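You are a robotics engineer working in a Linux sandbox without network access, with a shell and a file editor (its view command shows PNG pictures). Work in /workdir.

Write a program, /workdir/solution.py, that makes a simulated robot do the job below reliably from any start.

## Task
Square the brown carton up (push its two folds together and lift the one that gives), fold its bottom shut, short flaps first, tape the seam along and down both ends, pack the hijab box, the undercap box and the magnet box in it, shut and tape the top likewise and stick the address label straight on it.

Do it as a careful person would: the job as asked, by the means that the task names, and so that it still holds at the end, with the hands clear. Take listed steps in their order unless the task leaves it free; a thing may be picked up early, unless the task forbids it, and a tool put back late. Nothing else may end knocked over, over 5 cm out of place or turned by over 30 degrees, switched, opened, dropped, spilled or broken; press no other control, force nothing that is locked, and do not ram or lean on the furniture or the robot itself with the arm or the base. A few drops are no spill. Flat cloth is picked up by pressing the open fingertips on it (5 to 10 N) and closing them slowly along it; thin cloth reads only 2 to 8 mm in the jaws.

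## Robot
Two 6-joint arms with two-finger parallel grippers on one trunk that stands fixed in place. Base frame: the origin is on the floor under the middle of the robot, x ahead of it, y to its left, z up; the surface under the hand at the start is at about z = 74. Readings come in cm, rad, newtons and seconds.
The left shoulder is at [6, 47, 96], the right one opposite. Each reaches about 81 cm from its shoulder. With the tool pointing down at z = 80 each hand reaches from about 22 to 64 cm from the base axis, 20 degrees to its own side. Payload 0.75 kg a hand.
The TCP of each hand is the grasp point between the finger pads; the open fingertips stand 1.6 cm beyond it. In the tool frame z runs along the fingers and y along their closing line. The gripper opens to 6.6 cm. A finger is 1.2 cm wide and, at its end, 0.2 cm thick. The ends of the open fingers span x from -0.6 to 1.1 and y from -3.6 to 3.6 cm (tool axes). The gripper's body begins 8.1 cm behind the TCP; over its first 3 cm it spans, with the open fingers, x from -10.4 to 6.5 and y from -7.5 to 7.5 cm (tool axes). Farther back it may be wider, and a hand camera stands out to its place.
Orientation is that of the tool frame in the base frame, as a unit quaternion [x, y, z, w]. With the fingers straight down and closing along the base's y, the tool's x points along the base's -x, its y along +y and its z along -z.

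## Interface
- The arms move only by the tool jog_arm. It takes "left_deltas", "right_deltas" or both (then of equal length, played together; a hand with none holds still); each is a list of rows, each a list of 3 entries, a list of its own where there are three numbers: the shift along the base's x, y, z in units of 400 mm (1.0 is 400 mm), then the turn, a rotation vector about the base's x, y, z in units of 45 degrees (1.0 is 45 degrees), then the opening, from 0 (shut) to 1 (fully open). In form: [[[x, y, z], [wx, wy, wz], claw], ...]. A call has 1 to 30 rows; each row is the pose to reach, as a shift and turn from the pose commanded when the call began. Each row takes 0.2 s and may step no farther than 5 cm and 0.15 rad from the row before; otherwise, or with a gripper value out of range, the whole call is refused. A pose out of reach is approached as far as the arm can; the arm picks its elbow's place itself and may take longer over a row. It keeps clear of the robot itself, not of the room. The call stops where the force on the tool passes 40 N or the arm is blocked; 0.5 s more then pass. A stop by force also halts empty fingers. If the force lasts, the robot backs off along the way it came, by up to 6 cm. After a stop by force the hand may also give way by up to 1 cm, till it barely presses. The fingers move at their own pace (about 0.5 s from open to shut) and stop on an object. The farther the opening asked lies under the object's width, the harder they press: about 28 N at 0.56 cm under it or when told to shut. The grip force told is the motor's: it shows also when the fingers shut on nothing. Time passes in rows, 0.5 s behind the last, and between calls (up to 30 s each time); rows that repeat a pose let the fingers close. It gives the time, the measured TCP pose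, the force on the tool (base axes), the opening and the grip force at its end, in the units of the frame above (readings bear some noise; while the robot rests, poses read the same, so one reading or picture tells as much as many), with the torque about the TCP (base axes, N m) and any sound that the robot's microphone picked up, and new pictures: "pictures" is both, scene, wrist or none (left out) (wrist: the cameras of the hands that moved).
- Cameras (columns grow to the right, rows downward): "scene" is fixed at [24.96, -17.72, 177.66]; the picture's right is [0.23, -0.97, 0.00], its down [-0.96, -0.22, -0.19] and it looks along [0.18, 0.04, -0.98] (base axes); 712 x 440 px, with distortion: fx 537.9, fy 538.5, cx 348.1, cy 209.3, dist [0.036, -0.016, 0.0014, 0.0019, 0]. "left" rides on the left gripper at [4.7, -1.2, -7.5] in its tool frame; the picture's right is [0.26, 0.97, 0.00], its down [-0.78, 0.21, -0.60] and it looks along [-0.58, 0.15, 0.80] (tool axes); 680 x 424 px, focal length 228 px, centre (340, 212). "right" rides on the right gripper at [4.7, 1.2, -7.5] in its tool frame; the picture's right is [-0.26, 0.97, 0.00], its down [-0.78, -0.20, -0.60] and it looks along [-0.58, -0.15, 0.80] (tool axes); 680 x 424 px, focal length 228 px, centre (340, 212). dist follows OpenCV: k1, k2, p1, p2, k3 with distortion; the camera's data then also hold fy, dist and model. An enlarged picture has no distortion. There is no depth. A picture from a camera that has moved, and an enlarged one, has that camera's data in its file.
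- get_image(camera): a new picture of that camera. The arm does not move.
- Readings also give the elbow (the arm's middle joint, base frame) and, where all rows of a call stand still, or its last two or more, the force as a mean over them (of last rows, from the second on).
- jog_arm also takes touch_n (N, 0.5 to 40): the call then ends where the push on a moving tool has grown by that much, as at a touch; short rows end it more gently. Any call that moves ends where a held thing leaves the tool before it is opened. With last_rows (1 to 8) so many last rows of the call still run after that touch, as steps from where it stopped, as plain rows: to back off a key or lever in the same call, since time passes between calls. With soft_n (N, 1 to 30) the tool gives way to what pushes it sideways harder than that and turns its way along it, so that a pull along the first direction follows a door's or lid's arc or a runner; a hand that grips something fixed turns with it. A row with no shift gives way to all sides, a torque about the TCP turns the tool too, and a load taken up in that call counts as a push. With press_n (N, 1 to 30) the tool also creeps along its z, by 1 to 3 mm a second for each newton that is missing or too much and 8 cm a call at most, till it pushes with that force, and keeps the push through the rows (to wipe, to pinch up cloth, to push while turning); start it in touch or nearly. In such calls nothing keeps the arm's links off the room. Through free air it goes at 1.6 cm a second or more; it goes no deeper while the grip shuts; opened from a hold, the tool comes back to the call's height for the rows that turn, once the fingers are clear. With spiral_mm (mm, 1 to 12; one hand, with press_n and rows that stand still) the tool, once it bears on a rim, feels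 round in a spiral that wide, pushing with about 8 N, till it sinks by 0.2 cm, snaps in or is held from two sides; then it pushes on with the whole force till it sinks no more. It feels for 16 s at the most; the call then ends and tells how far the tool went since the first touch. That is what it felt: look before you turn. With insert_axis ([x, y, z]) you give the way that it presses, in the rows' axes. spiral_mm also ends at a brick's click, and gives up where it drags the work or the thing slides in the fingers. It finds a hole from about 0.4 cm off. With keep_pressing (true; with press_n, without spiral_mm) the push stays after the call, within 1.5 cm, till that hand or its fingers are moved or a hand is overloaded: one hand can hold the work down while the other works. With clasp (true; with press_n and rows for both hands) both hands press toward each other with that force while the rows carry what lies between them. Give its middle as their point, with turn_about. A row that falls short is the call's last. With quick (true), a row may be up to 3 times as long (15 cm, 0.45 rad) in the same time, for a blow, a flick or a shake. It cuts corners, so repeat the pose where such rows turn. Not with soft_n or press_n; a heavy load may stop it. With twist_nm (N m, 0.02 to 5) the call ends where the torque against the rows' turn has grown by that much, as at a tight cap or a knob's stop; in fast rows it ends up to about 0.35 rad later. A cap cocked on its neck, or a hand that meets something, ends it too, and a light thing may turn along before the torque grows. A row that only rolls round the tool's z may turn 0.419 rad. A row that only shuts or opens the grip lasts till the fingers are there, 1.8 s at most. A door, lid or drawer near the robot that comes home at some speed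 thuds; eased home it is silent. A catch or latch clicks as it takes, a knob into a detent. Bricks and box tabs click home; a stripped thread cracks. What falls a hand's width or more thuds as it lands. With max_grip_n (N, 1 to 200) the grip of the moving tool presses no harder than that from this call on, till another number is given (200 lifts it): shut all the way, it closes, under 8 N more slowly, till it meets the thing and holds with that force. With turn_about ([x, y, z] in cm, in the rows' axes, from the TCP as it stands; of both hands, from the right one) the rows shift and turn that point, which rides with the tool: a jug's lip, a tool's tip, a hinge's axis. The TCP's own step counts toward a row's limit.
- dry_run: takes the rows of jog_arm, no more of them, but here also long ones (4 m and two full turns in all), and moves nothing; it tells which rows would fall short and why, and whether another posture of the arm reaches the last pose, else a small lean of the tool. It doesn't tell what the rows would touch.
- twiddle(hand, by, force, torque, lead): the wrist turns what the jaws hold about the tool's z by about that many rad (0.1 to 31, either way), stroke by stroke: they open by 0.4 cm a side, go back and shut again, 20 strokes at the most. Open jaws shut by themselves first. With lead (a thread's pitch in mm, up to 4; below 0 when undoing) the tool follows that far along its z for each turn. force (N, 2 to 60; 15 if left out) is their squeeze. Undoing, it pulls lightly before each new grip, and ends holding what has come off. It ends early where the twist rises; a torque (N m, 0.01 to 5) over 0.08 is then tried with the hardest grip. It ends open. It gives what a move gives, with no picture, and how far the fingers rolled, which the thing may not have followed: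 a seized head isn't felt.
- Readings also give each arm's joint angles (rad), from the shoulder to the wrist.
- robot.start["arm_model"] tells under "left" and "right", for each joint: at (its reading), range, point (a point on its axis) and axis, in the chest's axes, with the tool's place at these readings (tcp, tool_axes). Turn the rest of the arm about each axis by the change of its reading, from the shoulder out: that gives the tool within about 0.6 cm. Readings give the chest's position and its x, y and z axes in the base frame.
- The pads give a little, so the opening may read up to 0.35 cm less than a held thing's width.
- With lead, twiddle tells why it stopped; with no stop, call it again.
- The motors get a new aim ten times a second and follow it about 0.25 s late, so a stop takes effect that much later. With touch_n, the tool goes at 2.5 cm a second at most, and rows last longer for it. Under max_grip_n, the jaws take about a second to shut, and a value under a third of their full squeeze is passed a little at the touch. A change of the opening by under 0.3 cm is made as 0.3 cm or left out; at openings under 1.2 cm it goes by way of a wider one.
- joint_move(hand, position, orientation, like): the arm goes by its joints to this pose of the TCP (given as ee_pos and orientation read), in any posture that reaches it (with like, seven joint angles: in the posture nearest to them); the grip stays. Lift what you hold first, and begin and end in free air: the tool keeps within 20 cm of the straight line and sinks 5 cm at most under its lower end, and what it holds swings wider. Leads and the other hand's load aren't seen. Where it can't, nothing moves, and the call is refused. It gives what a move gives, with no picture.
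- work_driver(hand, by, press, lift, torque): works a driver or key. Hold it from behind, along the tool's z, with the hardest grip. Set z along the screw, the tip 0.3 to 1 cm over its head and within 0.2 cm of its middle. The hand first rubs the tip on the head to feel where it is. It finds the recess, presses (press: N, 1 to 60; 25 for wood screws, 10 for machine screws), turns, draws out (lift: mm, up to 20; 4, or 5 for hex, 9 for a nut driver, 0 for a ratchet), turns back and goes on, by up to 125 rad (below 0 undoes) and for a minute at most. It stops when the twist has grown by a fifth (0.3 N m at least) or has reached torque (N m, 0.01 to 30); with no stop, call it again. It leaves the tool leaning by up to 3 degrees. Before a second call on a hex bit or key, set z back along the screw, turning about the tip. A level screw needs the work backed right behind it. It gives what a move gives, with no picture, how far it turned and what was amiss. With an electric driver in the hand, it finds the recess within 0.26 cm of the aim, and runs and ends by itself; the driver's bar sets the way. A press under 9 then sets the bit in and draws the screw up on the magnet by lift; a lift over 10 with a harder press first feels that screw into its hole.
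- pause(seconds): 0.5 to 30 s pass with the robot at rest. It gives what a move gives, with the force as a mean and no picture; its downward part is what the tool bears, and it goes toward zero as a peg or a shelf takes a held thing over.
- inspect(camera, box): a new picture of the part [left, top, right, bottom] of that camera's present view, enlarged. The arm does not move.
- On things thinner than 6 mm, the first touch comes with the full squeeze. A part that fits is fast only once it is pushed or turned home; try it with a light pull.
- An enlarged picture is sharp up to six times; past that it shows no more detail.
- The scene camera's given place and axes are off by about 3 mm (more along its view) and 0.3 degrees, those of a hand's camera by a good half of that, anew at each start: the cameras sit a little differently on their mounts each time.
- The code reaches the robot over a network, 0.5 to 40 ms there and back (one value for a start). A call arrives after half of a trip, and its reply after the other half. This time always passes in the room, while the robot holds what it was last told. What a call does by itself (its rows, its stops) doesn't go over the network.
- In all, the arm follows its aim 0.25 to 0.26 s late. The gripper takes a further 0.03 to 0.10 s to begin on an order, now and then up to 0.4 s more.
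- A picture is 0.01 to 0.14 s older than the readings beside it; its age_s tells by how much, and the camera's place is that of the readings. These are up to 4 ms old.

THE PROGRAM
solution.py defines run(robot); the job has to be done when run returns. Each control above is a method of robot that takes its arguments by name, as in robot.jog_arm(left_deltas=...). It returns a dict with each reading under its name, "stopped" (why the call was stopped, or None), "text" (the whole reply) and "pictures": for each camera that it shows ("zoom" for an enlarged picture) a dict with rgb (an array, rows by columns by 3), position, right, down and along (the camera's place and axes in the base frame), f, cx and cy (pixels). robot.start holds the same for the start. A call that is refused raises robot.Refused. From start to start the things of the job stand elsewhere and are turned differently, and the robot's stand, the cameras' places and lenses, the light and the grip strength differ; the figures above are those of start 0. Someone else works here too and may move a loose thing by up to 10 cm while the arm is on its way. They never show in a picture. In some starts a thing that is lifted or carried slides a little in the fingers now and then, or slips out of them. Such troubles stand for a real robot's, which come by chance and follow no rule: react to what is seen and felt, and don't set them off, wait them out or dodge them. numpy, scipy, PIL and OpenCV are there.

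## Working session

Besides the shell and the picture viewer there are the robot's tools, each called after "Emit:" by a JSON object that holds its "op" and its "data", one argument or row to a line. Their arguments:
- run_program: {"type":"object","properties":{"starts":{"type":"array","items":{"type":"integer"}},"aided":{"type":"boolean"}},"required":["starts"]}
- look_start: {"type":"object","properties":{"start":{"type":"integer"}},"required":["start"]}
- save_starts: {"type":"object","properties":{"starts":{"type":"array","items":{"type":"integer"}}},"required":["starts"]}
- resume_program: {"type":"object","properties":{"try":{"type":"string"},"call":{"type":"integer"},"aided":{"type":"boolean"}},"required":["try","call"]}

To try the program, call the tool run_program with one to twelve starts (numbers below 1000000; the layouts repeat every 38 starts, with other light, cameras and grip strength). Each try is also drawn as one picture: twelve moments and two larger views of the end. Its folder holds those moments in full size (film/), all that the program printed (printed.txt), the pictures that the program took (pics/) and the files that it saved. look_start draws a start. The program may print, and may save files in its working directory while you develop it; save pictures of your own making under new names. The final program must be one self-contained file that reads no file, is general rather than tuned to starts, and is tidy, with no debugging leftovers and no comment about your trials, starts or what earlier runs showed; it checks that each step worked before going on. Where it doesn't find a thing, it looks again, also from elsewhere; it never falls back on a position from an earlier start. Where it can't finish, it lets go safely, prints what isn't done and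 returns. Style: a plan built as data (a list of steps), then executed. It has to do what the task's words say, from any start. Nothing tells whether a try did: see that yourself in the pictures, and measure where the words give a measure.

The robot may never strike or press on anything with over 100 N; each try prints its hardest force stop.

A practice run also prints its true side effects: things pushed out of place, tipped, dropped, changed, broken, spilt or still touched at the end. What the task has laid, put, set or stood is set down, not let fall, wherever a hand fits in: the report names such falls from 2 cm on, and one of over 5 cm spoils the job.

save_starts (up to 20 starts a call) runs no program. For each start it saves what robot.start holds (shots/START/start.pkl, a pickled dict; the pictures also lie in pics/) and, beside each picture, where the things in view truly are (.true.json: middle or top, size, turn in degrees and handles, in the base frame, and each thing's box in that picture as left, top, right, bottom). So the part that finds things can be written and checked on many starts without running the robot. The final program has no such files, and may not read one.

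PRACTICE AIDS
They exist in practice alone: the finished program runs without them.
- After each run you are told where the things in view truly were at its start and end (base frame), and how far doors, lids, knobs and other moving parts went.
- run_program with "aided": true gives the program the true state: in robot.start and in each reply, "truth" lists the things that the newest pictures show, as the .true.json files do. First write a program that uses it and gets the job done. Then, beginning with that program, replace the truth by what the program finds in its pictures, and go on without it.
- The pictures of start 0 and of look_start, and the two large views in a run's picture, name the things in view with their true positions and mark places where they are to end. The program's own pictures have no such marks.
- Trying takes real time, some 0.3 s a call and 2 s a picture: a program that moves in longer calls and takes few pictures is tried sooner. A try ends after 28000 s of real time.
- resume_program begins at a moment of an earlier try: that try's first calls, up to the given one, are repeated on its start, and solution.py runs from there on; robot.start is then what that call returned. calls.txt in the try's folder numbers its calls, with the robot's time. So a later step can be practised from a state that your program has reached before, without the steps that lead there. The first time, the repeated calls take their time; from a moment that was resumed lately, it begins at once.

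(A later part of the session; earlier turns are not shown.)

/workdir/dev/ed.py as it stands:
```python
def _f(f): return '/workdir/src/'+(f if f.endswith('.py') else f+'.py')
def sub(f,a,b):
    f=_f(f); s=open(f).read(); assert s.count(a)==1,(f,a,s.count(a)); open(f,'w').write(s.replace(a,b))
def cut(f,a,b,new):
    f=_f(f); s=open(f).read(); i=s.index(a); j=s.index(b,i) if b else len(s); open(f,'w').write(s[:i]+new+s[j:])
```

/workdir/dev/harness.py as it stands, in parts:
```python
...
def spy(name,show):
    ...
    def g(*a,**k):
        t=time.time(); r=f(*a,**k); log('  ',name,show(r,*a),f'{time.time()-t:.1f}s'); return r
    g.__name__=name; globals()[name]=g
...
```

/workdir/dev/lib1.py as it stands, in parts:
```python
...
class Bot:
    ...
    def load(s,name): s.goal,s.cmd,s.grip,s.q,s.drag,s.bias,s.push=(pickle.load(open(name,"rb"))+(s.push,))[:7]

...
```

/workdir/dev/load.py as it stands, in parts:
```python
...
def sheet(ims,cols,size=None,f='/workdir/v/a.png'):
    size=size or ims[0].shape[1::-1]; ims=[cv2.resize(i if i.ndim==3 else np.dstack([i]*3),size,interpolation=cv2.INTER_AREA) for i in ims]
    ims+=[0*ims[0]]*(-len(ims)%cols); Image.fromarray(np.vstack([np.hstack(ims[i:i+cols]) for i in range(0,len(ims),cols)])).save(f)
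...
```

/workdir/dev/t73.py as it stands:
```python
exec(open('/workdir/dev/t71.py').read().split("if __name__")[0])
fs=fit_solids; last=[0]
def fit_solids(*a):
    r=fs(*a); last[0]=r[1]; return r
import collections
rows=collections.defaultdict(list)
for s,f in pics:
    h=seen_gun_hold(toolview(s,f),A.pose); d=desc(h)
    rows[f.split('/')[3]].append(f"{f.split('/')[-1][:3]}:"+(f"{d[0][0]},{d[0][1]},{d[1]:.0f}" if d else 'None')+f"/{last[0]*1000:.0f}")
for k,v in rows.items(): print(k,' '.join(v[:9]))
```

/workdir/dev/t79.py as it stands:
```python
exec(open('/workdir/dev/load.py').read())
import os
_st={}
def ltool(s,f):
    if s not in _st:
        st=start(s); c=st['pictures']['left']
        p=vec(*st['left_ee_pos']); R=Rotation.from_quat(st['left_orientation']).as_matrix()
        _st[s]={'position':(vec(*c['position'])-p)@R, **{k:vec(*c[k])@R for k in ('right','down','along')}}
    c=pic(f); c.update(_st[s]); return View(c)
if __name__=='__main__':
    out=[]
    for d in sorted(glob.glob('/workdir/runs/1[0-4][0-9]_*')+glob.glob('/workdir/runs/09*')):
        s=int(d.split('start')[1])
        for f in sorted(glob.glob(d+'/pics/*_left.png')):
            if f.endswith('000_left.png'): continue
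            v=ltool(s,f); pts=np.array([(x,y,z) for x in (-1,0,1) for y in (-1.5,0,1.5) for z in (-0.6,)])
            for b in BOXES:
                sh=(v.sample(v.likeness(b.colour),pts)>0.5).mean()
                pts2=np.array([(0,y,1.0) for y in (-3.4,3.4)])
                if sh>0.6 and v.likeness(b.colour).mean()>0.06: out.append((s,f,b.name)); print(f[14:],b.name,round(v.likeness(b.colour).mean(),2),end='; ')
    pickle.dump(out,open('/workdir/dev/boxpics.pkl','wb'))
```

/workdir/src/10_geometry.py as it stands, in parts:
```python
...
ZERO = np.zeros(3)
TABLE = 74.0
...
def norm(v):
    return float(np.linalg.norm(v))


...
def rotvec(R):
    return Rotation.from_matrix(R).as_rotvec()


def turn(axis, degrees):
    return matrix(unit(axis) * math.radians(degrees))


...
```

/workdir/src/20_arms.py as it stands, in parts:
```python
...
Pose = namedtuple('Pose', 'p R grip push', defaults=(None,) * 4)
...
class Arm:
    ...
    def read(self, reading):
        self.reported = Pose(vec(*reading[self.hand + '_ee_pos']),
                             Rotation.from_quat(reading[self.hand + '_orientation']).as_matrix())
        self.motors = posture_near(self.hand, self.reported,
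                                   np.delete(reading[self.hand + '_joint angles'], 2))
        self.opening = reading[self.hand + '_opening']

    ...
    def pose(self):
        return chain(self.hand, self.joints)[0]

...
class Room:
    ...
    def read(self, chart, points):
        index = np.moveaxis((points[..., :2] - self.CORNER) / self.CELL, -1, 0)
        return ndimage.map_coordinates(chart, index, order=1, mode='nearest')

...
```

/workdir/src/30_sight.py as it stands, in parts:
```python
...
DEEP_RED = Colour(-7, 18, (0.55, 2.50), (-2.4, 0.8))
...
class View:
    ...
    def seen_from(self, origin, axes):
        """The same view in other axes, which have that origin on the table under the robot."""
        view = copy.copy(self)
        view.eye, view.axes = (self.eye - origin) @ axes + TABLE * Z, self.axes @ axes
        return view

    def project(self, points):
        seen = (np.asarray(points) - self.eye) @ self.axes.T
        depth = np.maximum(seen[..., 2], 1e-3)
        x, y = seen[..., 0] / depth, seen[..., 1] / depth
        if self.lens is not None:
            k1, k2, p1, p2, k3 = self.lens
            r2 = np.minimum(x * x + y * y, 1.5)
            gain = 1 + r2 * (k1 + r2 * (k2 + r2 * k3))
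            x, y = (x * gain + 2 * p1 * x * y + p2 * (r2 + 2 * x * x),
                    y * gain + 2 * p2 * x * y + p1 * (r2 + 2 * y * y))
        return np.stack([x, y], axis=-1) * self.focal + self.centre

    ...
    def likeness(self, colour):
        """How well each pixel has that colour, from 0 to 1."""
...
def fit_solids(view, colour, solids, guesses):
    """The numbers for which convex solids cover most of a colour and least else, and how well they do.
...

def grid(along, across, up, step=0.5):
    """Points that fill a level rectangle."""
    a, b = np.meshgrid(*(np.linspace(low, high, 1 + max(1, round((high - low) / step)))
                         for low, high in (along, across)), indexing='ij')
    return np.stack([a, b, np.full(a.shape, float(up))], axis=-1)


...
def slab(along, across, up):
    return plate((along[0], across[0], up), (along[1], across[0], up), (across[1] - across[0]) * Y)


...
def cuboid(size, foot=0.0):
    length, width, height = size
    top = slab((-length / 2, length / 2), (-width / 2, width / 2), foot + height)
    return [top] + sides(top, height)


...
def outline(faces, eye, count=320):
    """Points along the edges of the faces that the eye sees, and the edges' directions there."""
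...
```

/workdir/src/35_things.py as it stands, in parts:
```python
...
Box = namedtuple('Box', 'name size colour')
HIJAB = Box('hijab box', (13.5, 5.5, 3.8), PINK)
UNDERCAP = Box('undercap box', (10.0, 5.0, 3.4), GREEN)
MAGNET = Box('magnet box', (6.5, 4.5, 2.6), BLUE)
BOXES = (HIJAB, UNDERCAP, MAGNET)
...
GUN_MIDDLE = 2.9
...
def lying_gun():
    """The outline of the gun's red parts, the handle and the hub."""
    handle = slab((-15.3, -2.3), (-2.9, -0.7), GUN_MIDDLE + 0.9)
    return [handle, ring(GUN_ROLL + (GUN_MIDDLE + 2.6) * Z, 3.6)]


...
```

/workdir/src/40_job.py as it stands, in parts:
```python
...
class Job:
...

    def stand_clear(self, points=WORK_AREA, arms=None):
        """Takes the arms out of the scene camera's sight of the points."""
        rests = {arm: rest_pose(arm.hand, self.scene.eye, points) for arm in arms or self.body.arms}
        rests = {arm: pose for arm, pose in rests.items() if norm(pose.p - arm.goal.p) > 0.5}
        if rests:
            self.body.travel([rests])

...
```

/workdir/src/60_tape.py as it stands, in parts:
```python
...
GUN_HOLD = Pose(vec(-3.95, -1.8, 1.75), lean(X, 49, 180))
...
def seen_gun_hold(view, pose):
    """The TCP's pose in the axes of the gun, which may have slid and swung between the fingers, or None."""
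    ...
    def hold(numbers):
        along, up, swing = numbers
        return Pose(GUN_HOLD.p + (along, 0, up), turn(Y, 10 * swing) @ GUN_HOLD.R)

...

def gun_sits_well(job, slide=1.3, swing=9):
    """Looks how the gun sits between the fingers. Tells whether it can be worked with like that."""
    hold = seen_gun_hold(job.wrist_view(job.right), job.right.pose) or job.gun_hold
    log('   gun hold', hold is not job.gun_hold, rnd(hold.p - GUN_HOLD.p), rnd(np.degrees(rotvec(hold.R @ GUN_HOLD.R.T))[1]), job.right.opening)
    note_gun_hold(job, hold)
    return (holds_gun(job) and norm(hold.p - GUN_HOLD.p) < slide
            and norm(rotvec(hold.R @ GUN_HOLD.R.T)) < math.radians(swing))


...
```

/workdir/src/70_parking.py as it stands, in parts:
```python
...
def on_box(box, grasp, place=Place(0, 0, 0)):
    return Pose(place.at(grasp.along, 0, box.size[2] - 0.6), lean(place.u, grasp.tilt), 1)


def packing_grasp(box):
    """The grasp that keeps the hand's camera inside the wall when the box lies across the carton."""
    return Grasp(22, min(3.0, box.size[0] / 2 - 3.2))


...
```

```bash
cd /workdir; cat > dev/t80.py <<'E'
exec(open('/workdir/dev/t79.py').read().split("if __name__")[0])
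ims=[]
for s,f,b in [(0,'146_start0/pics/537',HIJAB),(0,'146_start0/pics/090',HIJAB),(2,'146_start2/pics/470',HIJAB),(7,'139_start7/pics/536',HIJAB),(0,'146_start0/pics/623',MAGNET),(0,'146_start0/pics/600',UNDERCAP)]:
    v=ltool(s,'/workdir/runs/'+f+'_left.png'); print(v.balance)
    ims+=[v.rgb,(v.likeness(b.colour)*255).astype(np.uint8)]
sheet(ims,4,(400,250))
E
python dev/t80.py
```

```text
(array([ 0.11, -0.18], dtype=float32), 4.6789398193359375)
(array([ 0.18, -0.28], dtype=float32), 4.853794097900391)
(array([ 0.22, -0.3 ], dtype=float32), 4.80905818939209)
(array([ 0.26, -0.29], dtype=float32), 4.647928237915039)
(array([ 0.2 , -0.33], dtype=float32), 4.542787551879883)
(array([ 0.2 , -0.31], dtype=float32), 4.559459209442139)
```

View /workdir/v/a.png

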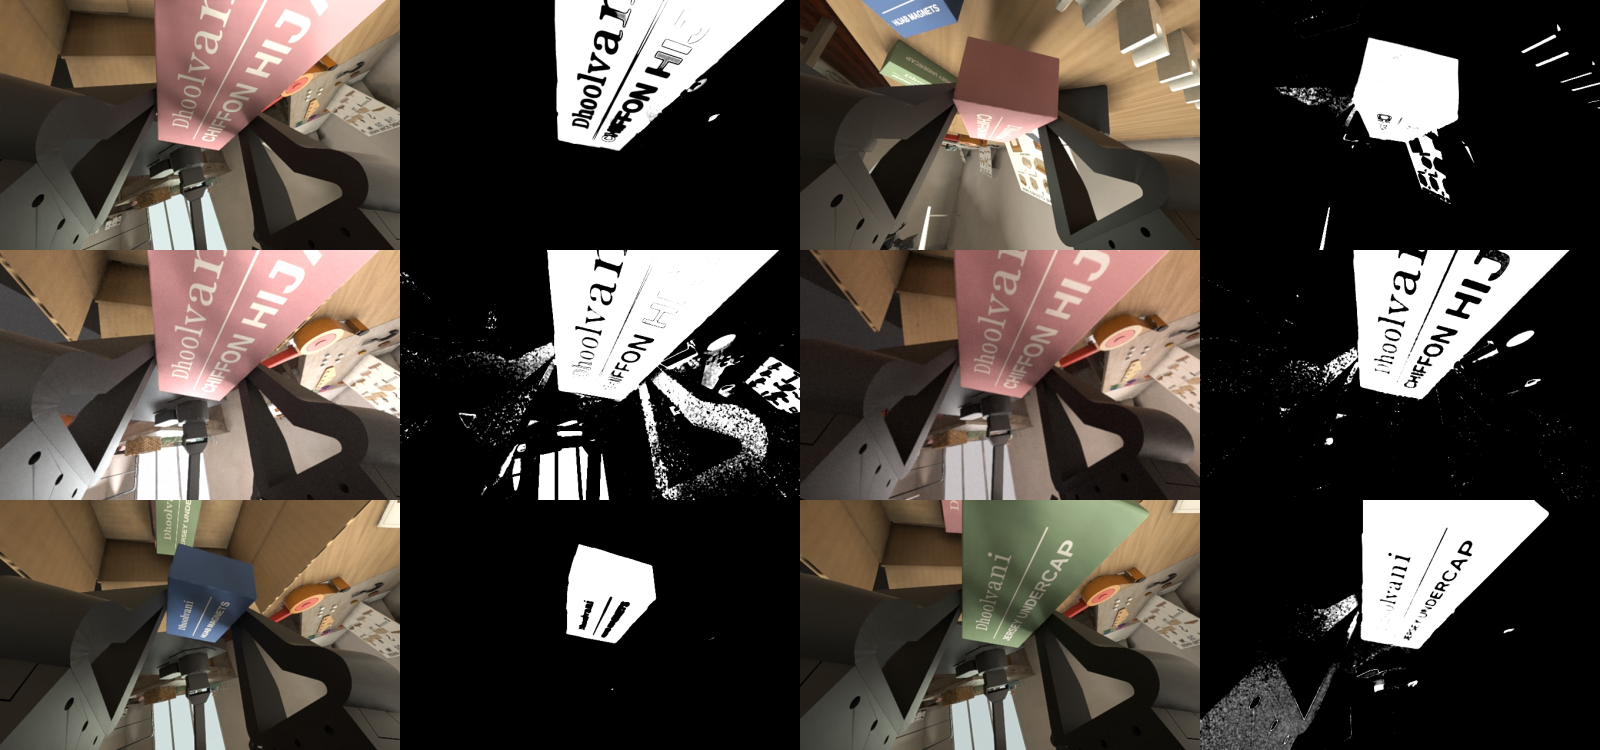

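```bash
cd /workdir; grep -n "seen_hold\|seen_gun_hold\|seen_from\|fit_solids" src/*.py; cat > dev/t81.py <<'E'
exec(open('/workdir/dev/t79.py').read().split("if __name__")[0])
import time
def seen_hold(view, pose, hold, colour, parts, guesses):
    def changed(numbers):
        along, up, swing = numbers
        return Pose(hold.p + (along, 0, up), turn(Y, 10 * swing) @ hold.R)
    def solids(numbers):
        p, R = changed(numbers)[:2]
        return [pose.p + (corners - p) @ R @ pose.R.T for corners in parts]
    numbers, score = fit_solids(view, colour, solids, guesses)
    return changed(numbers), numbers, score
pics=pickle.load(open('/workdir/dev/boxpics.pkl','rb'))+[(0,'/workdir/runs/146_start0/pics/537_left.png','hijab box')]
G=np.array(list(itertools.product((-1.5,0,1.5),(-0.5,0.5,1.5),(-3,-1.5,0,1.5,3))))
for b in BOXES:
  for s,f,n in pics:
    if n!=b.name or int(f.split('/')[-1][:3])<370: continue
    t=time.time(); v=ltool(s,f); h,num,sc=seen_hold(v,Pose(ZERO,np.eye(3)),on_box(b,packing_grasp(b))._replace(p=on_box(b,packing_grasp(b)).p-TABLE*Z),b.colour,[np.vstack(cuboid(b.size))],G)
    print(n[:3],f[14:].replace('/pics',''),np.round(num*(1,1,10),1),round(sc,3),f'{time.time()-t:.1f}')
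E
python dev/t81.py
```

```text
src/30_sight.py:56:    def seen_from(self, origin, axes):
src/30_sight.py:111:def fit_solids(view, colour, solids, guesses):
src/40_job.py:92:    def seen_hold(self, arm, hold, faces, colour, reach, swing):
src/40_job.py:95:        view = self.wrist_view(arm).seen_from(arm.pose.p, arm.pose.R @ hold.R.T @ upended)
src/60_tape.py:50:def seen_gun_hold(view, pose):
src/60_tape.py:63:    numbers, score = fit_solids(view, DEEP_RED, solids, guesses)
src/60_tape.py:69:    hold = seen_gun_hold(job.wrist_view(job.right), job.right.pose) or job.gun_hold
src/75_boxes.py:52:    return job.seen_hold(job.left, hold, cuboid(box.size), box.colour, 1.5, 20) or hold
hij 116_start1/541_left.png [ 2.6 -1.2  5.9] 0.11 0.1
hij 116_start1/578_left.png [-15.   17.4  32.9] 0.007 0.1
hij 116_start2/494_left.png [ 1.6 -1.2  1.6] 0.114 0.1
hij 116_start4/384_left.png [-0.9 -0.3  0.5] 0.112 0.1
hij 122_start2/415_left.png [-0.9 -0.3  2.8] 0.107 0.1
hij 122_start3/452_left.png [0.3 0.1 1. ] 0.106 0.1
hij 122_start4/376_left.png [ 1.  -0.5 10.7] 0.101 0.1
hij 131_start6/634_left.png [-0.1 -0.1  1.4] 0.108 0.1
hij 139_start3/429_left.png [ 0.6 -0.2  5.7] 0.102 0.1
hij 139_start7/536_left.png [0.2 0.1 1.5] 0.101 0.1
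hij 139_start8/423_left.png [ 0.1 -0.2  1.4] 0.112 0.1
hij 146_start2/470_left.png [ 0.1 -0.1  0.6] 0.109 0.1
hij 146_start4/444_left.png [ 0.2 -0.3  3.3] 0.108 0.1
hij 146_start0/537_left.png [-0.4  0.  -1.4] 0.106 0.1
und 099_start22/419_left.png [-0.4  0.2  1.6] 0.089 0.1
und 116_start1/563_left.png [-0.2 -0.1  0.3] 0.093 0.1
und 116_start2/518_left.png [ 0.3 -0.2  0.3] 0.102 0.1
und 116_start4/406_left.png [-0.3  0.3 -0.1] 0.089 0.1
und 122_start2/439_left.png [ 0.2 -0.2  1.7] 0.098 0.1
und 122_start3/475_left.png [ 0.1  0.  -0.2] 0.097 0.1
und 122_start4/398_left.png [-0.3  0.3  0. ] 0.089 0.1
und 131_start6/659_left.png [-0.   0.1  1.7] 0.091 0.1
und 139_start3/452_left.png [-0.1  0.1  0.9] 0.094 0.1
und 139_start7/560_left.png [-0.3  0.2  0.6] 0.088 0.1
und 139_start8/447_left.png [ 0.2 -0.1  0.3] 0.098 0.1
und 146_start0/560_left.png [-4.9  0.1 18.3] 0.04 0.1
und 146_start0/600_left.png [-0.2  0.   0.8] 0.092 0.1
und 146_start2/494_left.png [ 0.3 -0.3 -0.5] 0.104 0.1
und 146_start4/466_left.png [-0.4 -0.2  0.9] 0.099 0.1
mag 099_start22/442_left.png [-0.1  0.3  1.3] 0.036 0.1
mag 116_start1/586_left.png [ 0.2 -0.1 -0.1] 0.037 0.1
mag 116_start2/541_left.png [ 0.1 -0.1  1. ] 0.039 0.1
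mag 116_start4/430_left.png [-0.1  0.   1.3] 0.038 0.1
mag 122_start2/461_left.png [-0.3 -0.3  2. ] 0.037 0.1
mag 122_start3/497_left.png [0.3 0.4 3.7] 0.039 0.1
mag 122_start4/422_left.png [-0.2 -0.   1.7] 0.037 0.1
mag 131_start6/685_left.png [-0.   0.1  1. ] 0.038 0.1
mag 139_start3/474_left.png [ 0.2 -0.1  2.7] 0.041 0.1
mag 139_start7/583_left.png [0.4 0.3 1. ] 0.039 0.1
mag 139_start8/472_left.png [0.  0.  2.1] 0.039 0.1
mag 146_start0/623_left.png [-0.5  0.5 -1.8] 0.033 0.1
mag 146_start2/516_left.png [-0.  -0.2  1.8] 0.039 0.1
mag 146_start4/490_left.png [-0.1  0.   1.5] 0.037 0.1
```

```bash
cd /workdir; cat > dev/t82.py <<'E'
exec(open('/workdir/dev/t81.py').read().split("for b in BOXES")[0])
def show(v,hold,faces,im,col):
    eye=hold.p+hold.R@v.eye
    p,_=outline(faces,eye,2500)
    for u,w in v.project((p-hold.p)@hold.R):
        if 0<=u<im.shape[1]-2 and 0<=w<im.shape[0]-2: im[int(w):int(w)+1,int(u):int(u)+1]=col
ims=[]
for s,f,b in [(4,'122_start4/pics/376',HIJAB),(3,'139_start3/pics/429',HIJAB),(0,'146_start0/pics/623',MAGNET),(2,'122_start2/pics/415',HIJAB)]:
    v=ltool(s,'/workdir/runs/'+f+'_left.png'); h0=on_box(b,packing_grasp(b)); h0=h0._replace(p=h0.p-TABLE*Z)
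    h,num,sc=seen_hold(v,Pose(ZERO,np.eye(3)),h0,b.colour,[np.vstack(cuboid(b.size))],G)
    im=v.rgb.copy(); show(v,h0,cuboid(b.size),im,(0,255,255)); show(v,h,cuboid(b.size),im,(255,255,0)); ims.append(im)
sheet(ims,2)
E
python dev/t82.py; grep -h "hold_now\|packed" runs/122_start4/log.txt runs/139_start3/log.txt runs/122_start2/log.txt
```

```text
   hold_now slid [-1.5, 0.0, 0.3] [0.0, -3.8, 0.0] open 5.38 0.8s
   hold_now slid [-0.6, -0.0, -0.0] [-0.0, 3.9, -0.0] open 5.38 1.6s
   packed [-0.8, 0.5, 0.0] -1
   hold_now slid [-0.3, 0.0, 0.1] [0.0, -1.2, 0.0] open 4.83 1.4s
   packed [-0.1, 0.3, 0.0] -1
   hold_now slid [-0.1, -0.0, 0.0] [-0.0, -0.0, 0.0] open 4.37 1.3s
   packed [-0.3, 0.6, 0.0] -1
   hold_now slid [-0.2, -0.0, -0.2] [0.0, -1.9, 0.0] open 5.39 0.8s
   hold_now slid [-0.0, -0.0, -0.0] [0.0, 3.1, -0.0] open 4.37 0.8s
   hold_now slid [0.3, -0.0, -0.2] [0.0, 1.4, -0.0] open 4.91 1.2s
   hold_now slid [-0.4, 0.0, 0.0] [-0.0, 1.4, -0.0] open 5.39 1.5s
   packed [-0.4, 1.0, 0.0] -1
   hold_now slid [-0.4, -0.0, -0.1] [-0.0, -1.5, 0.0] open 4.84 1.3s
   packed [0.0, 0.4, 0.0] -4
   hold_now slid [0.2, -0.0, -0.2] [0.0, 1.4, -0.0] open 4.37 1.6s
   packed [-0.4, 0.5, 0.0] -3
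   hold_now slid [-0.1, -0.0, -0.4] [0.0, -1.8, 0.0] open 4.85 0.9s
   hold_now slid [-0.1, -0.0, -0.4] [0.0, 0.2, -0.0] open 5.38 1.4s
   hold_now slid [-0.2, -0.0, -0.1] [0.0, 0.2, -0.0] open 4.36 0.7s
   hold_now slid [-0.8, 0.0, 0.2] [-0.0, -1.2, 0.0] open 5.38 1.6s
   packed [-0.2, 0.7, 0.0] -2
   hold_now slid [-0.1, -0.0, -0.2] [-0.0, -0.8, 0.0] open 4.85 1.3s
   packed [0.2, -0.1, 0.0] -1
   hold_now slid [0.1, -0.0, -0.4] [-0.0, 0.5, -0.0] open 4.36 1.2s
   packed [0.0, -0.2, 0.0] -1
```

View /workdir/v/a.png

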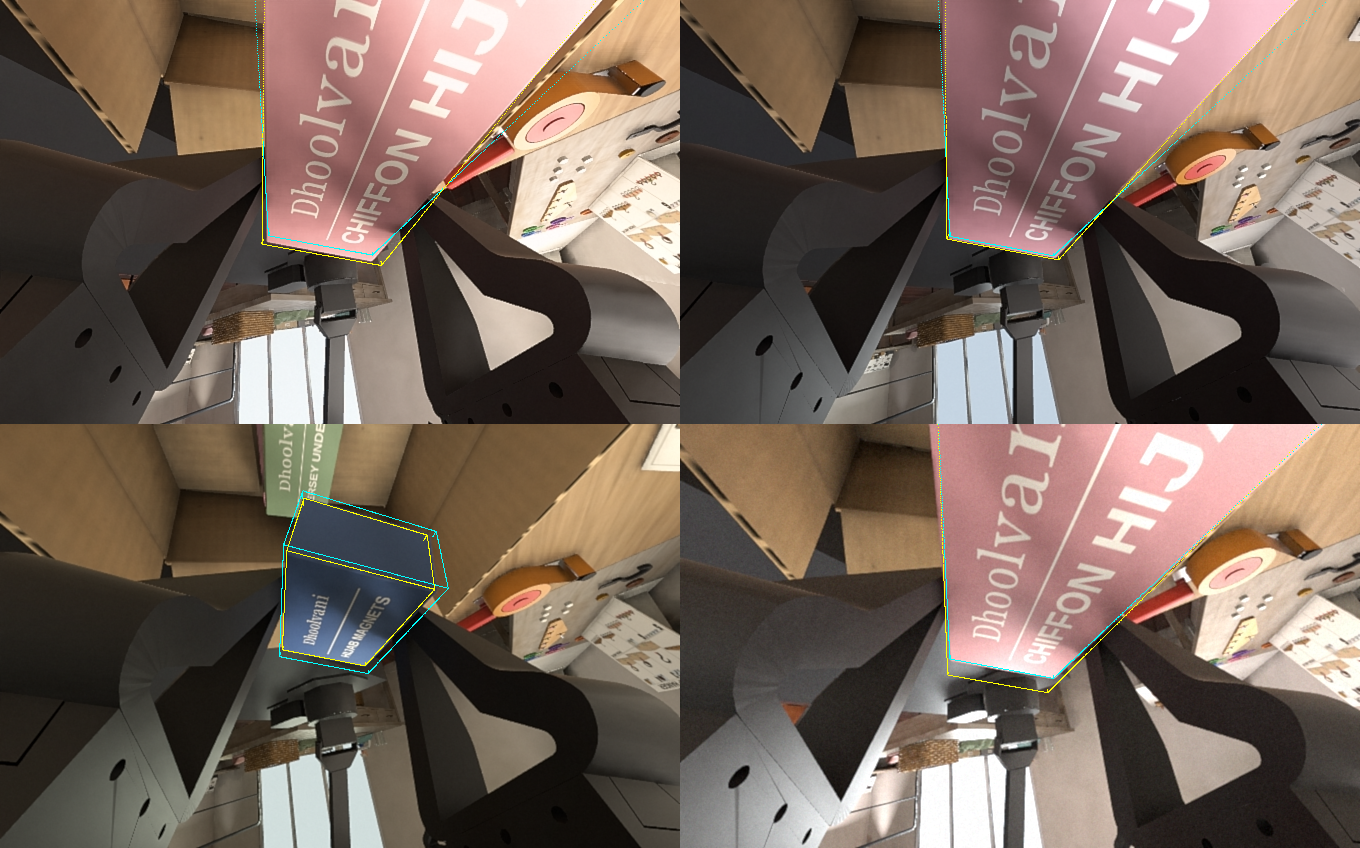

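```bash
cd /workdir/dev; python - <<'E'
from ed import *
cut('30_sight','    def seen_from(self','    def project(self','')
cut('30_sight','def fit_solids(','def grid(','''def seen_hold(view, pose, hold, colour, parts, guesses):
    """The TCP's pose in the axes of a held thing, which may have slid and swung between the fingers.

    It is the one for which the thing's convex parts cover most of their colour and least else,
    or None if the thing does not show. A guess is a slide along and up, and a swing in tens of degrees.
    """
    like = ndimage.grey_opening(view.likeness(colour), size=(3, 3))[::2, ::2]
    wrong = 0.5 - ndimage.grey_closing(like, size=(9, 9))

    def changed(numbers):
        along, up, swing = numbers
        return Pose(hold.p + (along, 0, up), turn(Y, 10 * swing) @ hold.R)

    def cost(numbers):
        (p, R), mask = changed(numbers)[:2], np.zeros(wrong.shape, np.uint8)
        for corners in parts:
            pixels = np.clip(8 * view.project(pose.p + (corners - p) @ R @ pose.R.T), -1e5, 1e5)
            cv2.fillConvexPoly(mask, cv2.convexHull(pixels.astype(np.int32)), 1, shift=4)
        return float(wrong[mask > 0].sum()) + 25 * norm(numbers)

    steps = np.vstack([ZERO, np.eye(3) / 2])
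    best = min((optimize.minimize(cost, guess, method='Nelder-Mead',
                                  options={'initial_simplex': guess + steps, 'xatol': 0.03, 'fatol': 10})
                for guess in sorted(np.array(list(guesses)), key=cost)[:3]), key=lambda result: result.fun)
    return changed(best.x) if -best.fun > 0.007 * wrong.size else None


''')
cut('40_job','    def seen_hold(self','    def stand_clear(self','')
cut('60_tape','def seen_gun_hold(','def gun_sits_well(','''def seen_gun_hold(view, pose):
    handle = np.vstack([slab((-10, -1.8), (-2.85, -0.75), GUN_MIDDLE + up) for up in (-1.3, 1.3)])
    return seen_hold(view, pose, GUN_HOLD, DEEP_RED, (handle, lying_gun()[1]),
                     itertools.product(range(-4, 3), (-1, 0, 1), np.arange(-1.5, 4.6, 0.75)))


''')
E
cd ..; cat > dev/t81.py <<'E'
exec(open('/workdir/dev/t79.py').read().split("if __name__")[0])
pics=pickle.load(open('/workdir/dev/boxpics.pkl','rb'))+[(0,'/workdir/runs/146_start0/pics/537_left.png','hijab box')]
G=list(itertools.product((-1.5,0,1.5),(0,1),(-3,-1.5,0,1.5,3)))
for b in BOXES:
  print(b.name)
  for s,f,n in pics:
    if n!=b.name or int(f.split('/')[-1][:3])<370 or f[14:17]<'122': continue
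    h0=on_box(b,packing_grasp(b)); h0=h0._replace(p=h0.p-TABLE*Z)
    h=seen_hold(ltool(s,f),Pose(ZERO,np.eye(3)),h0,b.colour,[np.vstack(cuboid(b.size))],G)
    print(f[14:].replace('/pics','')[:-9],h and (np.round(h.p-h0.p,1)[[0,2]].tolist(),round(np.degrees(rotvec(h.R@h0.R.T))[1])),end='; ')
E
python dev/t81.py; echo; sed -i 's/^fs=fit_solids.*//; s/^def fit_solids.*//; s/^    r=fs(.*//; s#+f"/{last\[0\]\*1000:.0f}"##' dev/t73.py; python dev/t73.py | tail -22 | cut -c1-200
```

```text
hijab box
122_start2/415 ([0.2, -0.2], 2); 122_start3/452 ([0.3, 0.1], 1); 122_start4/376 ([0.6, -0.3], 9); 131_start6/634 ([-0.5, -0.0], 1); 139_start3/429 ([0.1, 0.0], 4); 139_start7/536 ([-0.1, 0.2], 1); 139_start8/423 ([0.1, -0.2], 1); 146_start2/470 ([0.1, -0.1], 1); 146_start4/444 ([0.2, -0.2], 3); 146_start0/537 ([-0.2, 0.0], -1); undercap box
122_start2/439 ([0.0, -0.2], 1); 122_start3/475 ([0.1, 0.0], 0); 122_start4/398 ([-0.3, 0.3], 0); 131_start6/659 ([-0.0, 0.2], 2); 139_start3/452 ([-0.1, 0.0], 0); 139_start7/560 ([-0.3, 0.3], 1); 139_start8/447 ([0.2, -0.1], 0); 146_start0/560 ([-4.6, 1.1], 27); 146_start0/600 ([-0.2, 0.0], 1); 146_start2/494 ([0.3, -0.3], -1); 146_start4/466 ([-0.4, -0.2], 1); magnet box
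122_start2/461 ([-0.3, -0.3], 2); 122_start3/497 ([0.3, 0.4], 4); 122_start4/422 ([-0.2, -0.0], 1); 131_start6/685 ([-0.0, 0.1], 1); 139_start3/474 ([0.2, -0.1], 3); 139_start7/583 ([0.4, 0.3], 1); 139_start8/472 ([-0.0, 0.0], 2); 146_start0/623 ([-0.5, 0.5], -2); 146_start2/516 ([0.0, -0.2], 1); 146_start4/490 ([-0.2, 0.0], 1); 
128_start1 244:1.0,0.3,27 256:0.9,0.4,27
129_start1 244:0.2,0.4,39 267:0.3,0.1,46 279:0.1,1.2,55 342:0.3,0.4,38
131_start3 243:0.9,-0.0,32 264:0.8,0.0,34 285:0.7,-0.1,33 307:1.0,-0.0,32 328:0.9,-0.0,32 349:-0.6,5.7,28 354:0.8,-0.0,33 363:-0.9,4.8,18 368:0.6,-0.0,36
131_start6 306:-0.3,0.5,47 318:-0.6,1.1,53 347:-0.2,0.6,52 389:-0.2,0.6,47 401:-0.3,0.6,44 442:-0.2,0.2,34 473:-0.3,0.6,47 485:-0.4,0.8,50 523:-0.1,0.2,35
131_start7 254:0.7,0.2,34 277:0.7,0.2,34 301:0.8,0.1,32 317:0.5,0.5,36 338:0.7,0.3,35 365:0.7,0.5,36 380:0.2,8.0,41 385:0.7,0.5,37 405:0.8,0.5,37
132_start3 251:0.7,-0.2,24 264:0.9,0.1,25 276:1.2,0.3,16
133_start3 252:0.7,-0.4,29 265:0.6,-0.2,38 277:0.5,-0.1,27 290:0.8,0.5,36 303:0.6,0.5,31 315:0.6,1.0,33 328:1.2,0.5,35 340:0.2,-0.4,35 353:0.9,-0.0,32
134_start7 263:-0.2,0.1,49 266:0.0,-0.4,24 281:0.5,0.2,47 284:0.7,-0.3,32 299:-0.3,0.1,54 302:-0.0,-0.2,29 317:0.2,0.3,43 320:0.3,-0.4,18 334:-0.6,-0.2,48
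135_start1 244:0.5,0.2,42 257:-0.0,1.0,52 334:0.1,-0.2,20
136_start7 262:0.4,0.6,42 264:0.5,-0.0,13 266:0.1,0.1,0 269:0.1,0.1,1 271:0.1,0.1,-0 273:0.1,0.1,-0 275:0.4,0.6,39 285:0.4,0.2,43 287:0.2,0.1,19
138_start7 280:0.1,-0.0,2 291:0.1,-0.0,2 372:0.1,-0.1,2
139_start3 277:0.7,0.5,-4 288:0.5,0.7,-1 330:0.1,0.1,-5
139_start7 282:0.2,0.0,2 293:0.2,0.0,2 338:-0.1,-0.0,2 377:0.1,0.1,2 387:0.1,-0.0,2 434:-0.0,-0.0,2 652:0.2,0.1,3 662:0.3,0.1,3 708:0.2,-0.1,-2
139_start8 255:0.2,0.1,2 266:0.2,0.1,2 306:0.1,-0.0,0 599:0.3,0.1,2 609:0.2,0.2,3 646:0.1,0.1,1
143_start7 290:0.2,0.1,2 301:0.2,0.0,2 372:0.1,-0.1,-0
144_start7 293:0.2,0.0,2 304:0.2,0.0,2 397:-0.5,-0.3,4
145_start7 293:0.2,0.0,2 304:0.2,0.0,2 373:0.1,-0.0,1
146_start0 281:0.4,0.3,0 292:0.3,0.3,-3 297:0.4,0.3,0 320:0.4,0.2,0 331:0.3,0.2,-2 336:0.3,0.3,1 359:0.5,0.4,0 369:0.2,0.4,-7 413:0.2,0.1,0
146_start2 309:0.2,0.0,2 320:0.2,0.1,2 360:0.1,0.0,2 594:0.2,0.2,3 604:0.2,0.1,2 642:0.1,0.1,4
146_start4 253:1.1,-0.5,-2 264:1.0,-0.3,-0 303:0.8,-0.1,-4 626:1.1,-0.4,-1 636:1.0,-0.4,-0 676:0.9,-0.5,0
146_start6 281:-0.4,-0.6,2 300:-0.2,-0.5,1 319:-0.3,-0.6,2 338:-0.2,-0.5,1 351:-0.8,7.6,32 357:-0.2,-0.5,1 378:1.2,-0.2,-3 396:1.2,-0.0,-5 415:1.1,-0.0,-5
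146_start9 299:-0.3,2.3,6 305:-0.1,-0.3,0
```

```bash
cd /workdir; grep -h "^XX" runs/1*/log.txt | sed 's/^XX call [0-9]* //; s/) .*/)/' | sort | uniq -c | sort -rn | head -30; grep -l "slipped out\|box does not come" runs/1*/log.txt; grep -h "left the tool\|leaves\|slip\|thud" runs/1*/log.txt | cut -c1-150 | sed 's/call [0-9]*//' | sort | uniq -c | sort -rn | head
```

```text
     20 Trouble('the hands do not get hold of the carton')
     13 Trouble('the flat carton does not slide into place')
     10 Trouble('the tape gun is not to be seen')
     10 Trouble('the tape gun does not come up')
      8 Trouble('the long flaps do not fold down')
      8 Trouble('the carton is not to be seen')
      7 Trouble('the tape did not run in one piece from end to end')
      7 Trouble('the right arm cannot reach that')
      7 Trouble('the arm stopped (stopped in row 3 (right hand): the force on the tool passed its limit at 40 N (the readings are from after the stop); the commanded pose is now the measured one)')
      6 Trouble('the tape does not cover the seam and both ends')
      4 Trouble('the tape gun has slid in the fingers')
      4 Trouble('the arm stopped (a pose was out of reach)')
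      3 Trouble('the tape gun is caught on the carton')
      3 Trouble('the magnet box is no longer where it was')
      3 Trouble('the hijab box is no longer where it was')
      3 Trouble('the carton does not come to its place')
      2 TypeError('only length-1 arrays can be converted to Python scalars')
      2 Trouble('the undercap box is no longer where it was')
      2 Trouble('the carton is no longer where it was')
      2 Trouble('the arm stopped (stopped in row 4 (right hand): the force on the tool passed its limit at 40 N (the readings are from after the stop); the commanded pose is now the measured one)')
      1 Trouble('the tape gun does not bear on the carton')
      1 Trouble('the label does not hang from the fingers')
      1 Trouble('the hijab box does not come up')
      1 Trouble('the arm stopped (stopped in row 6 (right hand): the held thing left the tool; the commanded pose is now the measured one)')
      1 Trouble('the arm stopped (stopped in row 5 (right hand): the force on the tool passed its limit at 40 N (the readings are from after the stop); the commanded pose is now the measured one)')
      1 Trouble('the arm stopped (stopped in row 5 (left hand): the force on the tool passed its limit at 40 N (the readings are from after the stop); the commanded pose is now the measured one)')
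      1 Trouble('the arm stopped (stopped in row 4 (right hand): the arm was blocked (hand on something outside); the commanded pose is now the measured one)')
      1 Trouble('the arm stopped (stopped in row 12 (left hand): the force on the tool passed its limit at 47 N (the readings are from after the stop); the commanded pose is now the measured one)')
      1 Trouble('the arm stopped (stopped in row 11 (right hand): the force on the tool passed its limit at 40 N (the readings are from after the stop); the commanded pose is now the measured one)')
      1 Trouble('the arm stopped (stopped in row 1 (right hand): the held thing left the tool; the commanded pose is now the measured one)')
runs/146_start0/log.txt
     19    !!  stopped in row 4 (left hand): the held thing left the tool; the commanded pose is now the measured one 
     12    !!  stopped in row 3 (right hand): the held thing left the tool; the commanded pose is now the measured one 
      4    !!  stopped in row 6 (right hand): the held thing left the tool; the commanded pose is now the measured one 
      2    !!  stopped in row 6 (left hand): the held thing left the tool; the commanded pose is now the measured one 
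      2    !!  stopped in row 5 (left hand): the held thing left the tool; the commanded pose is now the measured one 
      2    !!  stopped in row 1 (left hand): the held thing left the tool; the commanded pose is now the measured one 
      1 the arm stopped (stopped (right hand): the held thing left the tool; the commanded pose is now the measured one)
      1 XX  Trouble('the arm stopped (stopped in row 6 (right hand): the held thing left the tool; the commanded pose is now the measured one)') move:
      1 XX  Trouble('the arm stopped (stopped in row 1 (right hand): the held thing left the tool; the commanded pose is now the measured one)') move:
      1 XX  Trouble('the arm stopped (stopped (right hand): the held thing left the tool; the commanded pose is now the measured one)') flip_wrist:472
```

```bash
cd /workdir; cat src/20_arms.py | sed -n 150,479p
```

```text
    @property
    def joints(self):
        return self.motors + self.offsets

    @property
    def pose(self):
        return chain(self.hand, self.joints)[0]

    def restart(self, grip):
        """Takes the measured pose as the commanded one, which is roughly so after a stop."""
        self.told, self.goal = self.reported, self.pose._replace(grip=grip, push=ZERO)
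        self.q, self.drag, self.told_exactly = self.joints, np.zeros(6), False

    def relax(self):
        """Forgets the corrections that were made to the commands."""
        self.bias, self.trim = SAG, np.zeros(6)

    def _holding_torque(self, q):
        return self.weight * jacobian(self.hand, q, self.centre)[2]

    def aim(self, goal):
        """The command that brings the soft arm to a goal and makes it push there."""
        q = posture_near(self.hand, goal, self.q)
        self.drag = np.clip(self.drag + (q - self.q) / 0.003, -1, 1)
        self.q, self.goal = q, goal
        torque = goal.push @ jacobian(self.hand, q, self.point)[:3] + self._holding_torque(q)
        lead = DRAG * (1 + self.weight / 12) * self.drag + self.bias + torque / STIFFNESS
        motors = chain(self.hand, q - self.offsets)[0]
        lead = self.trim + jacobian(self.hand, q - self.offsets) @ lead
        return within_reach(self.hand, Pose(motors.p + lead[:3], matrix(lead[3:]) @ motors.R, goal.grip), 2)

    def at(self, place, R, grip=None, push=None):
        """The pose that puts the working point at a place."""
        return Pose(place - R @ self.point, R, grip, push)

    def place(self):
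        """Where the working point is."""
        return self.pose.p + self.pose.R @ self.point

    def lag(self):
        """How far the working point is short of its goal."""
        return self.goal.p + self.goal.R @ self.point - self.place()

    def correct(self):
        """Takes up what the arm falls short by in free air."""
        shift = np.clip(self.goal.p - self.pose.p, -1.5, 1.5)
        twist = np.clip(rotvec(self.goal.R @ self.pose.R.T), -0.06, 0.06)
        self.trim = self.trim + 0.8 * np.r_[shift, twist]

    def force(self, free=None):
        """The force on the working point, from how far the joints yield.

        free is a direction in which the force is known to be small.
        """
        q, told = self.joints, posture_near(self.hand, self.told, self.motors)
        yielded = self.motors - told + SAG + DRAG * self.drag
        torque = (STIFFNESS * yielded + self._holding_torque(q)) / TORQUE_NOISE
        lever = jacobian(self.hand, q, self.point)[:3].T / TORQUE_NOISE[:, None]
        if free is not None:
            lever, torque = np.vstack([lever, free / 1.5]), np.r_[torque, 0]
        return np.linalg.lstsq(lever, torque, rcond=None)[0]

    def give(self, direction):
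        """How far the working point yields to one newton."""
        lever = direction @ jacobian(self.hand, self.q, self.point)[:3]
        return float((lever ** 2 / STIFFNESS).sum())


def hand_points(grip):
    """Points on the outside of a hand (tool axes): fingers, rail, camera, bracket and wrist."""
    half = grip * OPENING / 2
    points = [(x * (0.6 + 0.34 * back), y * min(half + 0.2 + 0.5 * back, 6.5), TIP - back)
              for back in (0, 1.2, 2.5, 4, 6.5) for x in (-1, 0, 1) for y in (-1, 1)]
    points += [(x, y, z) for x in (-2, 2) for y in (-7.5, -4, 0, 4, 7.5) for z in (-8.1, -11.1)]
    points += [(x, y, z) for x in (-10.4, -7) for y in (-2.2, 2.2) for z in (-8.1, -12)]
    points += [(6.5, y, z) for y in (-2.5, 0, 2.5) for z in (-6.8, -9.5)]
    points += [(x, y, z) for x in (-3.5, 3.5) for y in (-3.5, 3.5) for z in (-15, -19, -23)]
    return np.array(points, float)


def outer_points(pose, extent=np.zeros((0, 3))):
    return pose.p + np.vstack([hand_points(pose.grip), extent]) @ pose.R.T


def sweep(hand, start, end, lift):
    """Poses along a straight line of the joints, with the arm raised in between."""
    shares = np.linspace(0, 1, 8 + math.ceil(np.abs(end - start).sum() / 0.02))[:, None]
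    line = start + shares * (end - start)
    line[:, 1:3] += lift * np.clip(5 * np.minimum(shares, 1 - shares), 0, 1) * (RAISED - line[:, 1:3])
    poses = [chain(hand, q)[0] for q in line]
    kept = poses[:1]
    for pose, following in zip(poses[1:], poses[2:]):
        if steps_between(kept[-1], following, 4.4, 0.135) > 1:
            kept.append(pose)
    return kept[1:] + poses[-1:]


class Body:
    """Both arms, moved together."""

    def __init__(self, robot, room):
        self.robot, self.room = robot, room
        self.left, self.right = self.arms = Arm('left', robot.start), Arm('right', robot.start)
        self.heard = ''

    def _take(self, reading):
        self.heard += ''.join(line for line in reading['text'].splitlines() if line.startswith('heard'))
        for arm in self.arms:
            arm.read(reading)

    def _jog(self, commands, goals, options):
        """Plays the commands for these goals. Gives the goals to go on with, and why they stopped."""
        rows = {arm.hand + '_deltas': [[((c.p - arm.told.p) / 40).tolist(),
                                        (rotvec(c.R @ arm.told.R.T) / (math.pi / 4)).tolist(),
                                        float(np.clip(c.grip, 0, 1))] for c in path]
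                for arm, path in commands.items()}
        reading = self.robot.jog_arm(**rows, **options)
        self._take(reading)
        for arm, path in commands.items():
            arm.told = path[-1]
        if reading['stopped']:
            for arm in self.arms:
                arm.restart(arm.goal.grip)
            lost = re.search(r'row (\d+) \((\w+) hand\): the held thing left', reading['stopped'])
            if lost and not len(getattr(self, lost[2]).extent):
                # The open fingers have only come off something that they touched.
                return goals[int(lost[1]) - 1:], None
            return [], reading['stopped']
        short = re.search(r'out of reach.*?row (\d+)(?:.*?short by ([\d.]+) cm and ([\d.]+) rad)?', reading['text'])
        if not short:
            return [], None
        for arm, goal in goals[int(short[1]) - 1].items():
            arm.told, arm.told_exactly = arm.aim(goal._replace(p=arm.pose.p, R=arm.pose.R)), False
        slight = short[2] and float(short[2]) < 1 and float(short[3]) < 0.08
        return goals[int(short[1]):], None if slight else 'a pose was out of reach'

    def move(self, waypoints, speed=4.0, spin=0.12, hold=0, may_stop=False, **options):
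        """Follows straight lines through waypoints, each a pose for every arm that moves.

        speed and spin are cm and rad to a row. Tells whether the arms got to the end.
        """
        arms = list(waypoints[0])
        last, goals = {arm: arm.goal for arm in arms}, []
        for waypoint in waypoints:
            full = {arm: Pose(*(old if new is None else new
                                for old, new in zip(last[arm], waypoint[arm]))) for arm in arms}
            count = max(max(steps_between(last[arm], full[arm], speed, spin),
                            math.ceil(norm(full[arm].push - last[arm].push) / 2.5)) for arm in arms)
            goals += [{arm: blend(last[arm], full[arm], (i + 1) / count) for arm in arms}
                      for i in range(count)]
            last = full
        goals += [last] * hold
        self.heard = ''
        while goals:
            commands, rows = {arm: [arm.told] for arm in arms}, []
            while goals and len(rows) < 25 and all(
                    norm(rotvec(goals[0][arm].R @ arm.told.R.T)) < 2.7 for arm in arms):
                aims = {arm: arm.aim(goal) for arm, goal in goals[0].items()}
                count = max(steps_between(commands[arm][-1], aims[arm], 4.9, 0.148) for arm in arms)
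                rows += [goals.pop(0)] * count
                for arm, path in commands.items():
                    path += [blend(path[-1], aims[arm], (i + 1) / count) for i in range(count)]
            left_over, why = self._jog({arm: path[1:] for arm, path in commands.items()}, rows, options)
            if why and may_stop:
                return False
            if why:
                raise Trouble(f'the arm stopped ({why})')
            goals = left_over + goals
        return True

    def go(self, arm, *poses, **options):
        return self.move([{arm: pose} for pose in poses], **options)

    def shift(self, arm, by, **options):
        return self.go(arm, Pose(arm.goal.p + by), **options)

    def wait(self, seconds):
        self._take(self.robot.pause(seconds=seconds))

    def settle(self, *arms, times=1):
        """Brings arms that are in free air onto their goals."""
        for _ in range(times):
            for arm in arms:
                arm.correct()
            self.move([{arm: Pose() for arm in arms}])
        for arm in arms:
            arm.correct()

    def touch_down(self, arms, depth, step):
        """Lowers the hands step by step, each until it bears on something."""
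        for _ in range(round(depth / step)):
            free = [arm for arm in arms if arm.lag()[2] > -0.38]
            if free:
                self.move([{arm: Pose(arm.goal.p - step * Z) for arm in free}])

    def level(self, arm, tolerance=0.06):
        """Works the arm through its friction to just the height of its goal."""
        for _ in range(8):
            short = arm.goal.p[2] - arm.pose.p[2]
            if abs(short) < tolerance:
                return
            change = np.r_[np.linalg.solve(jacobian(arm.hand, arm.q)[:3, :3], short * Z), ZERO]
            reverses = (change * arm.drag < 0) & (np.abs(change) > 0.001)
            arm.drag = np.where(reverses, np.sign(change) / 2, arm.drag)
            arm.bias = arm.bias + change
            self.go(arm, Pose())

    def set_joints(self, arm, motors):
        """Commands the joints themselves, after which the commanded pose is known exactly."""
        pose = chain(arm.hand, motors)[0]
        reading = self.robot.joint_move(hand=arm.hand, position=pose.p.tolist(),
                                        orientation=Rotation.from_matrix(pose.R).as_quat().tolist(),
                                        like=np.insert(motors, 2, 0).tolist())
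        self._take(reading)
        arm.restart(arm.goal.grip)
        if reading['stopped']:
            raise Trouble(f"the arm stopped ({reading['stopped']})")
        arm.told, arm.told_exactly = pose, True

    def flip_wrist(self, arm):
        """Bends a nearly straight wrist over to its other side, which jogging cannot do."""
        motors = arm.q - arm.offsets
        motors[WRIST_BEND] *= -1
        self.set_joints(arm, motors)

    def _route(self, arm, end, grip):
        """The lowest sweep to a posture that keeps the hand and its load clear of the room."""
        def clearance(pose):
            points = outer_points(pose._replace(grip=grip), arm.extent)
            return min(self.room.clearance(points), points[:, 2].min() - TABLE)

        wanted = np.clip(0.8 * min(clearance(arm.goal), clearance(chain(arm.hand, end)[0])), 1, 3)
        routes = []
        for lift in (0, 0.15, 0.3, 0.5, 0.8):
            poses = sweep(arm.hand, arm.q, end, lift)
            lacking = sum(max(0.0, wanted - clearance(pose)) for pose in poses)
            routes.append((lacking + lift, poses))
            if not lacking:
                break
        return [pose._replace(grip=grip, push=ZERO) for pose in min(routes, key=lambda r: r[0])[1]]

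    def _sweep(self, ends, grips):
        routes = {arm: self._route(arm, end, grips[arm]) for arm, end in ends.items()}
        for arm in ends:
            arm.relax()
        self.move([{arm: route[min(i, len(route) - 1)] for arm, route in routes.items()}
                   for i in range(max(map(len, routes.values())))], speed=4.5, spin=0.14)

    def travel(self, waypoints):
        """Swings the arms through free air to the first waypoint, in postures that suit them all."""
        ends, grips, folded = {}, {}, {}
        for arm, first in waypoints[0].items():
            ends[arm], ease = best_posture(arm.hand, [waypoint[arm] for waypoint in waypoints])
            if ease < -0.2:
                raise Trouble(f'the {arm.hand} arm cannot reach that')
            grips[arm] = arm.goal.grip if first.grip is None else first.grip
            bend = arm.q[WRIST_BEND]
            if bend * ends[arm][WRIST_BEND] < 0:
                rolls = ends[arm] if bend > 0 else arm.q
                folded[arm] = np.r_[FOLDED, rolls[3], 0.3 * np.sign(bend), rolls[5]]
        if folded:
            self._sweep(folded, grips)
        for arm in folded:
            self.flip_wrist(arm)
        self._sweep(ends, grips)
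        for arm, end in ends.items():
            if np.abs(arm.joints - end).max() > 0.5:
                raise Trouble(f'the {arm.hand} arm took another posture')
            if not arm.told_exactly:
                goal = arm.goal
                self.set_joints(arm, arm.motors + SAG)
                self.go(arm, goal)
            arm.correct()

    def reach(self, arm, *poses):
        self.travel([{arm: pose} for pose in poses])


Block = namedtuple('Block', 'place length width height')


def block_distance(block, points):
    local = block.place.local(points)
    beyond = np.stack([np.abs(local[..., 0]) - block.length / 2,
                       np.abs(local[..., 1]) - block.width / 2, local[..., 2] - block.height], -1)
    return np.linalg.norm(np.maximum(beyond, 0), axis=-1) + np.minimum(beyond.max(axis=-1), 0)


class Room:
    """What stands in the hands' way: known things as blocks, and other clutter as maps."""

    CORNER, CELLS, CELL = vec(15, -85), (150, 300), 0.5
    LOW, TALL = 4.5, 30.0
    UNSEEN = {'unseen near': Block(Place(55, 0, 0), 60, 180, 9.5),
              'unseen far': Block(Place(75, 0, 0), 28, 180, TALL)}

    def __init__(self):
        self.blocks = {'platform': Block(Place(0, 0, 0), 42, 140, 10.5), **self.UNSEEN}
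        self.edge = 25.0
        self.clutter, self.free = {}, np.zeros(self.CELLS)

    def cells(self):
        index = np.moveaxis(np.indices(self.CELLS), 0, -1)
        return np.dstack([self.CORNER + self.CELL * index, np.full(self.CELLS, TABLE)])

    def chart(self, low, tall, free):
        """Takes the cells that hold low or tall clutter, and those that are free."""
        self.clutter = {height: self.CELL * np.maximum(ndimage.distance_transform_edt(~mask) - 0.8, 0)
                        for height, mask in ((self.LOW, low), (self.TALL, tall)) if mask.any()}
        self.free = self.CELL * ndimage.distance_transform_edt(free)

    def read(self, chart, points):
        index = np.moveaxis((points[..., :2] - self.CORNER) / self.CELL, -1, 0)
        return ndimage.map_coordinates(chart, index, order=1, mode='nearest')

    def elbow_room(self, points):
        """How far points lie inside the free part of the table."""
        return self.read(self.free, points)

    def distances(self, points, without=()):
        """How far points are from everything on the table but the things named."""
        found = [np.hypot(self.read(chart, points), np.maximum(points[..., 2] - TABLE - height, 0))
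                 for height, chart in self.clutter.items()]
        found += [block_distance(block, points) for name, block in self.blocks.items()
                  if name not in without]
        return np.min(found, axis=0)

    def clearance(self, points, without=()):
        return float(self.distances(points, without).min())
```

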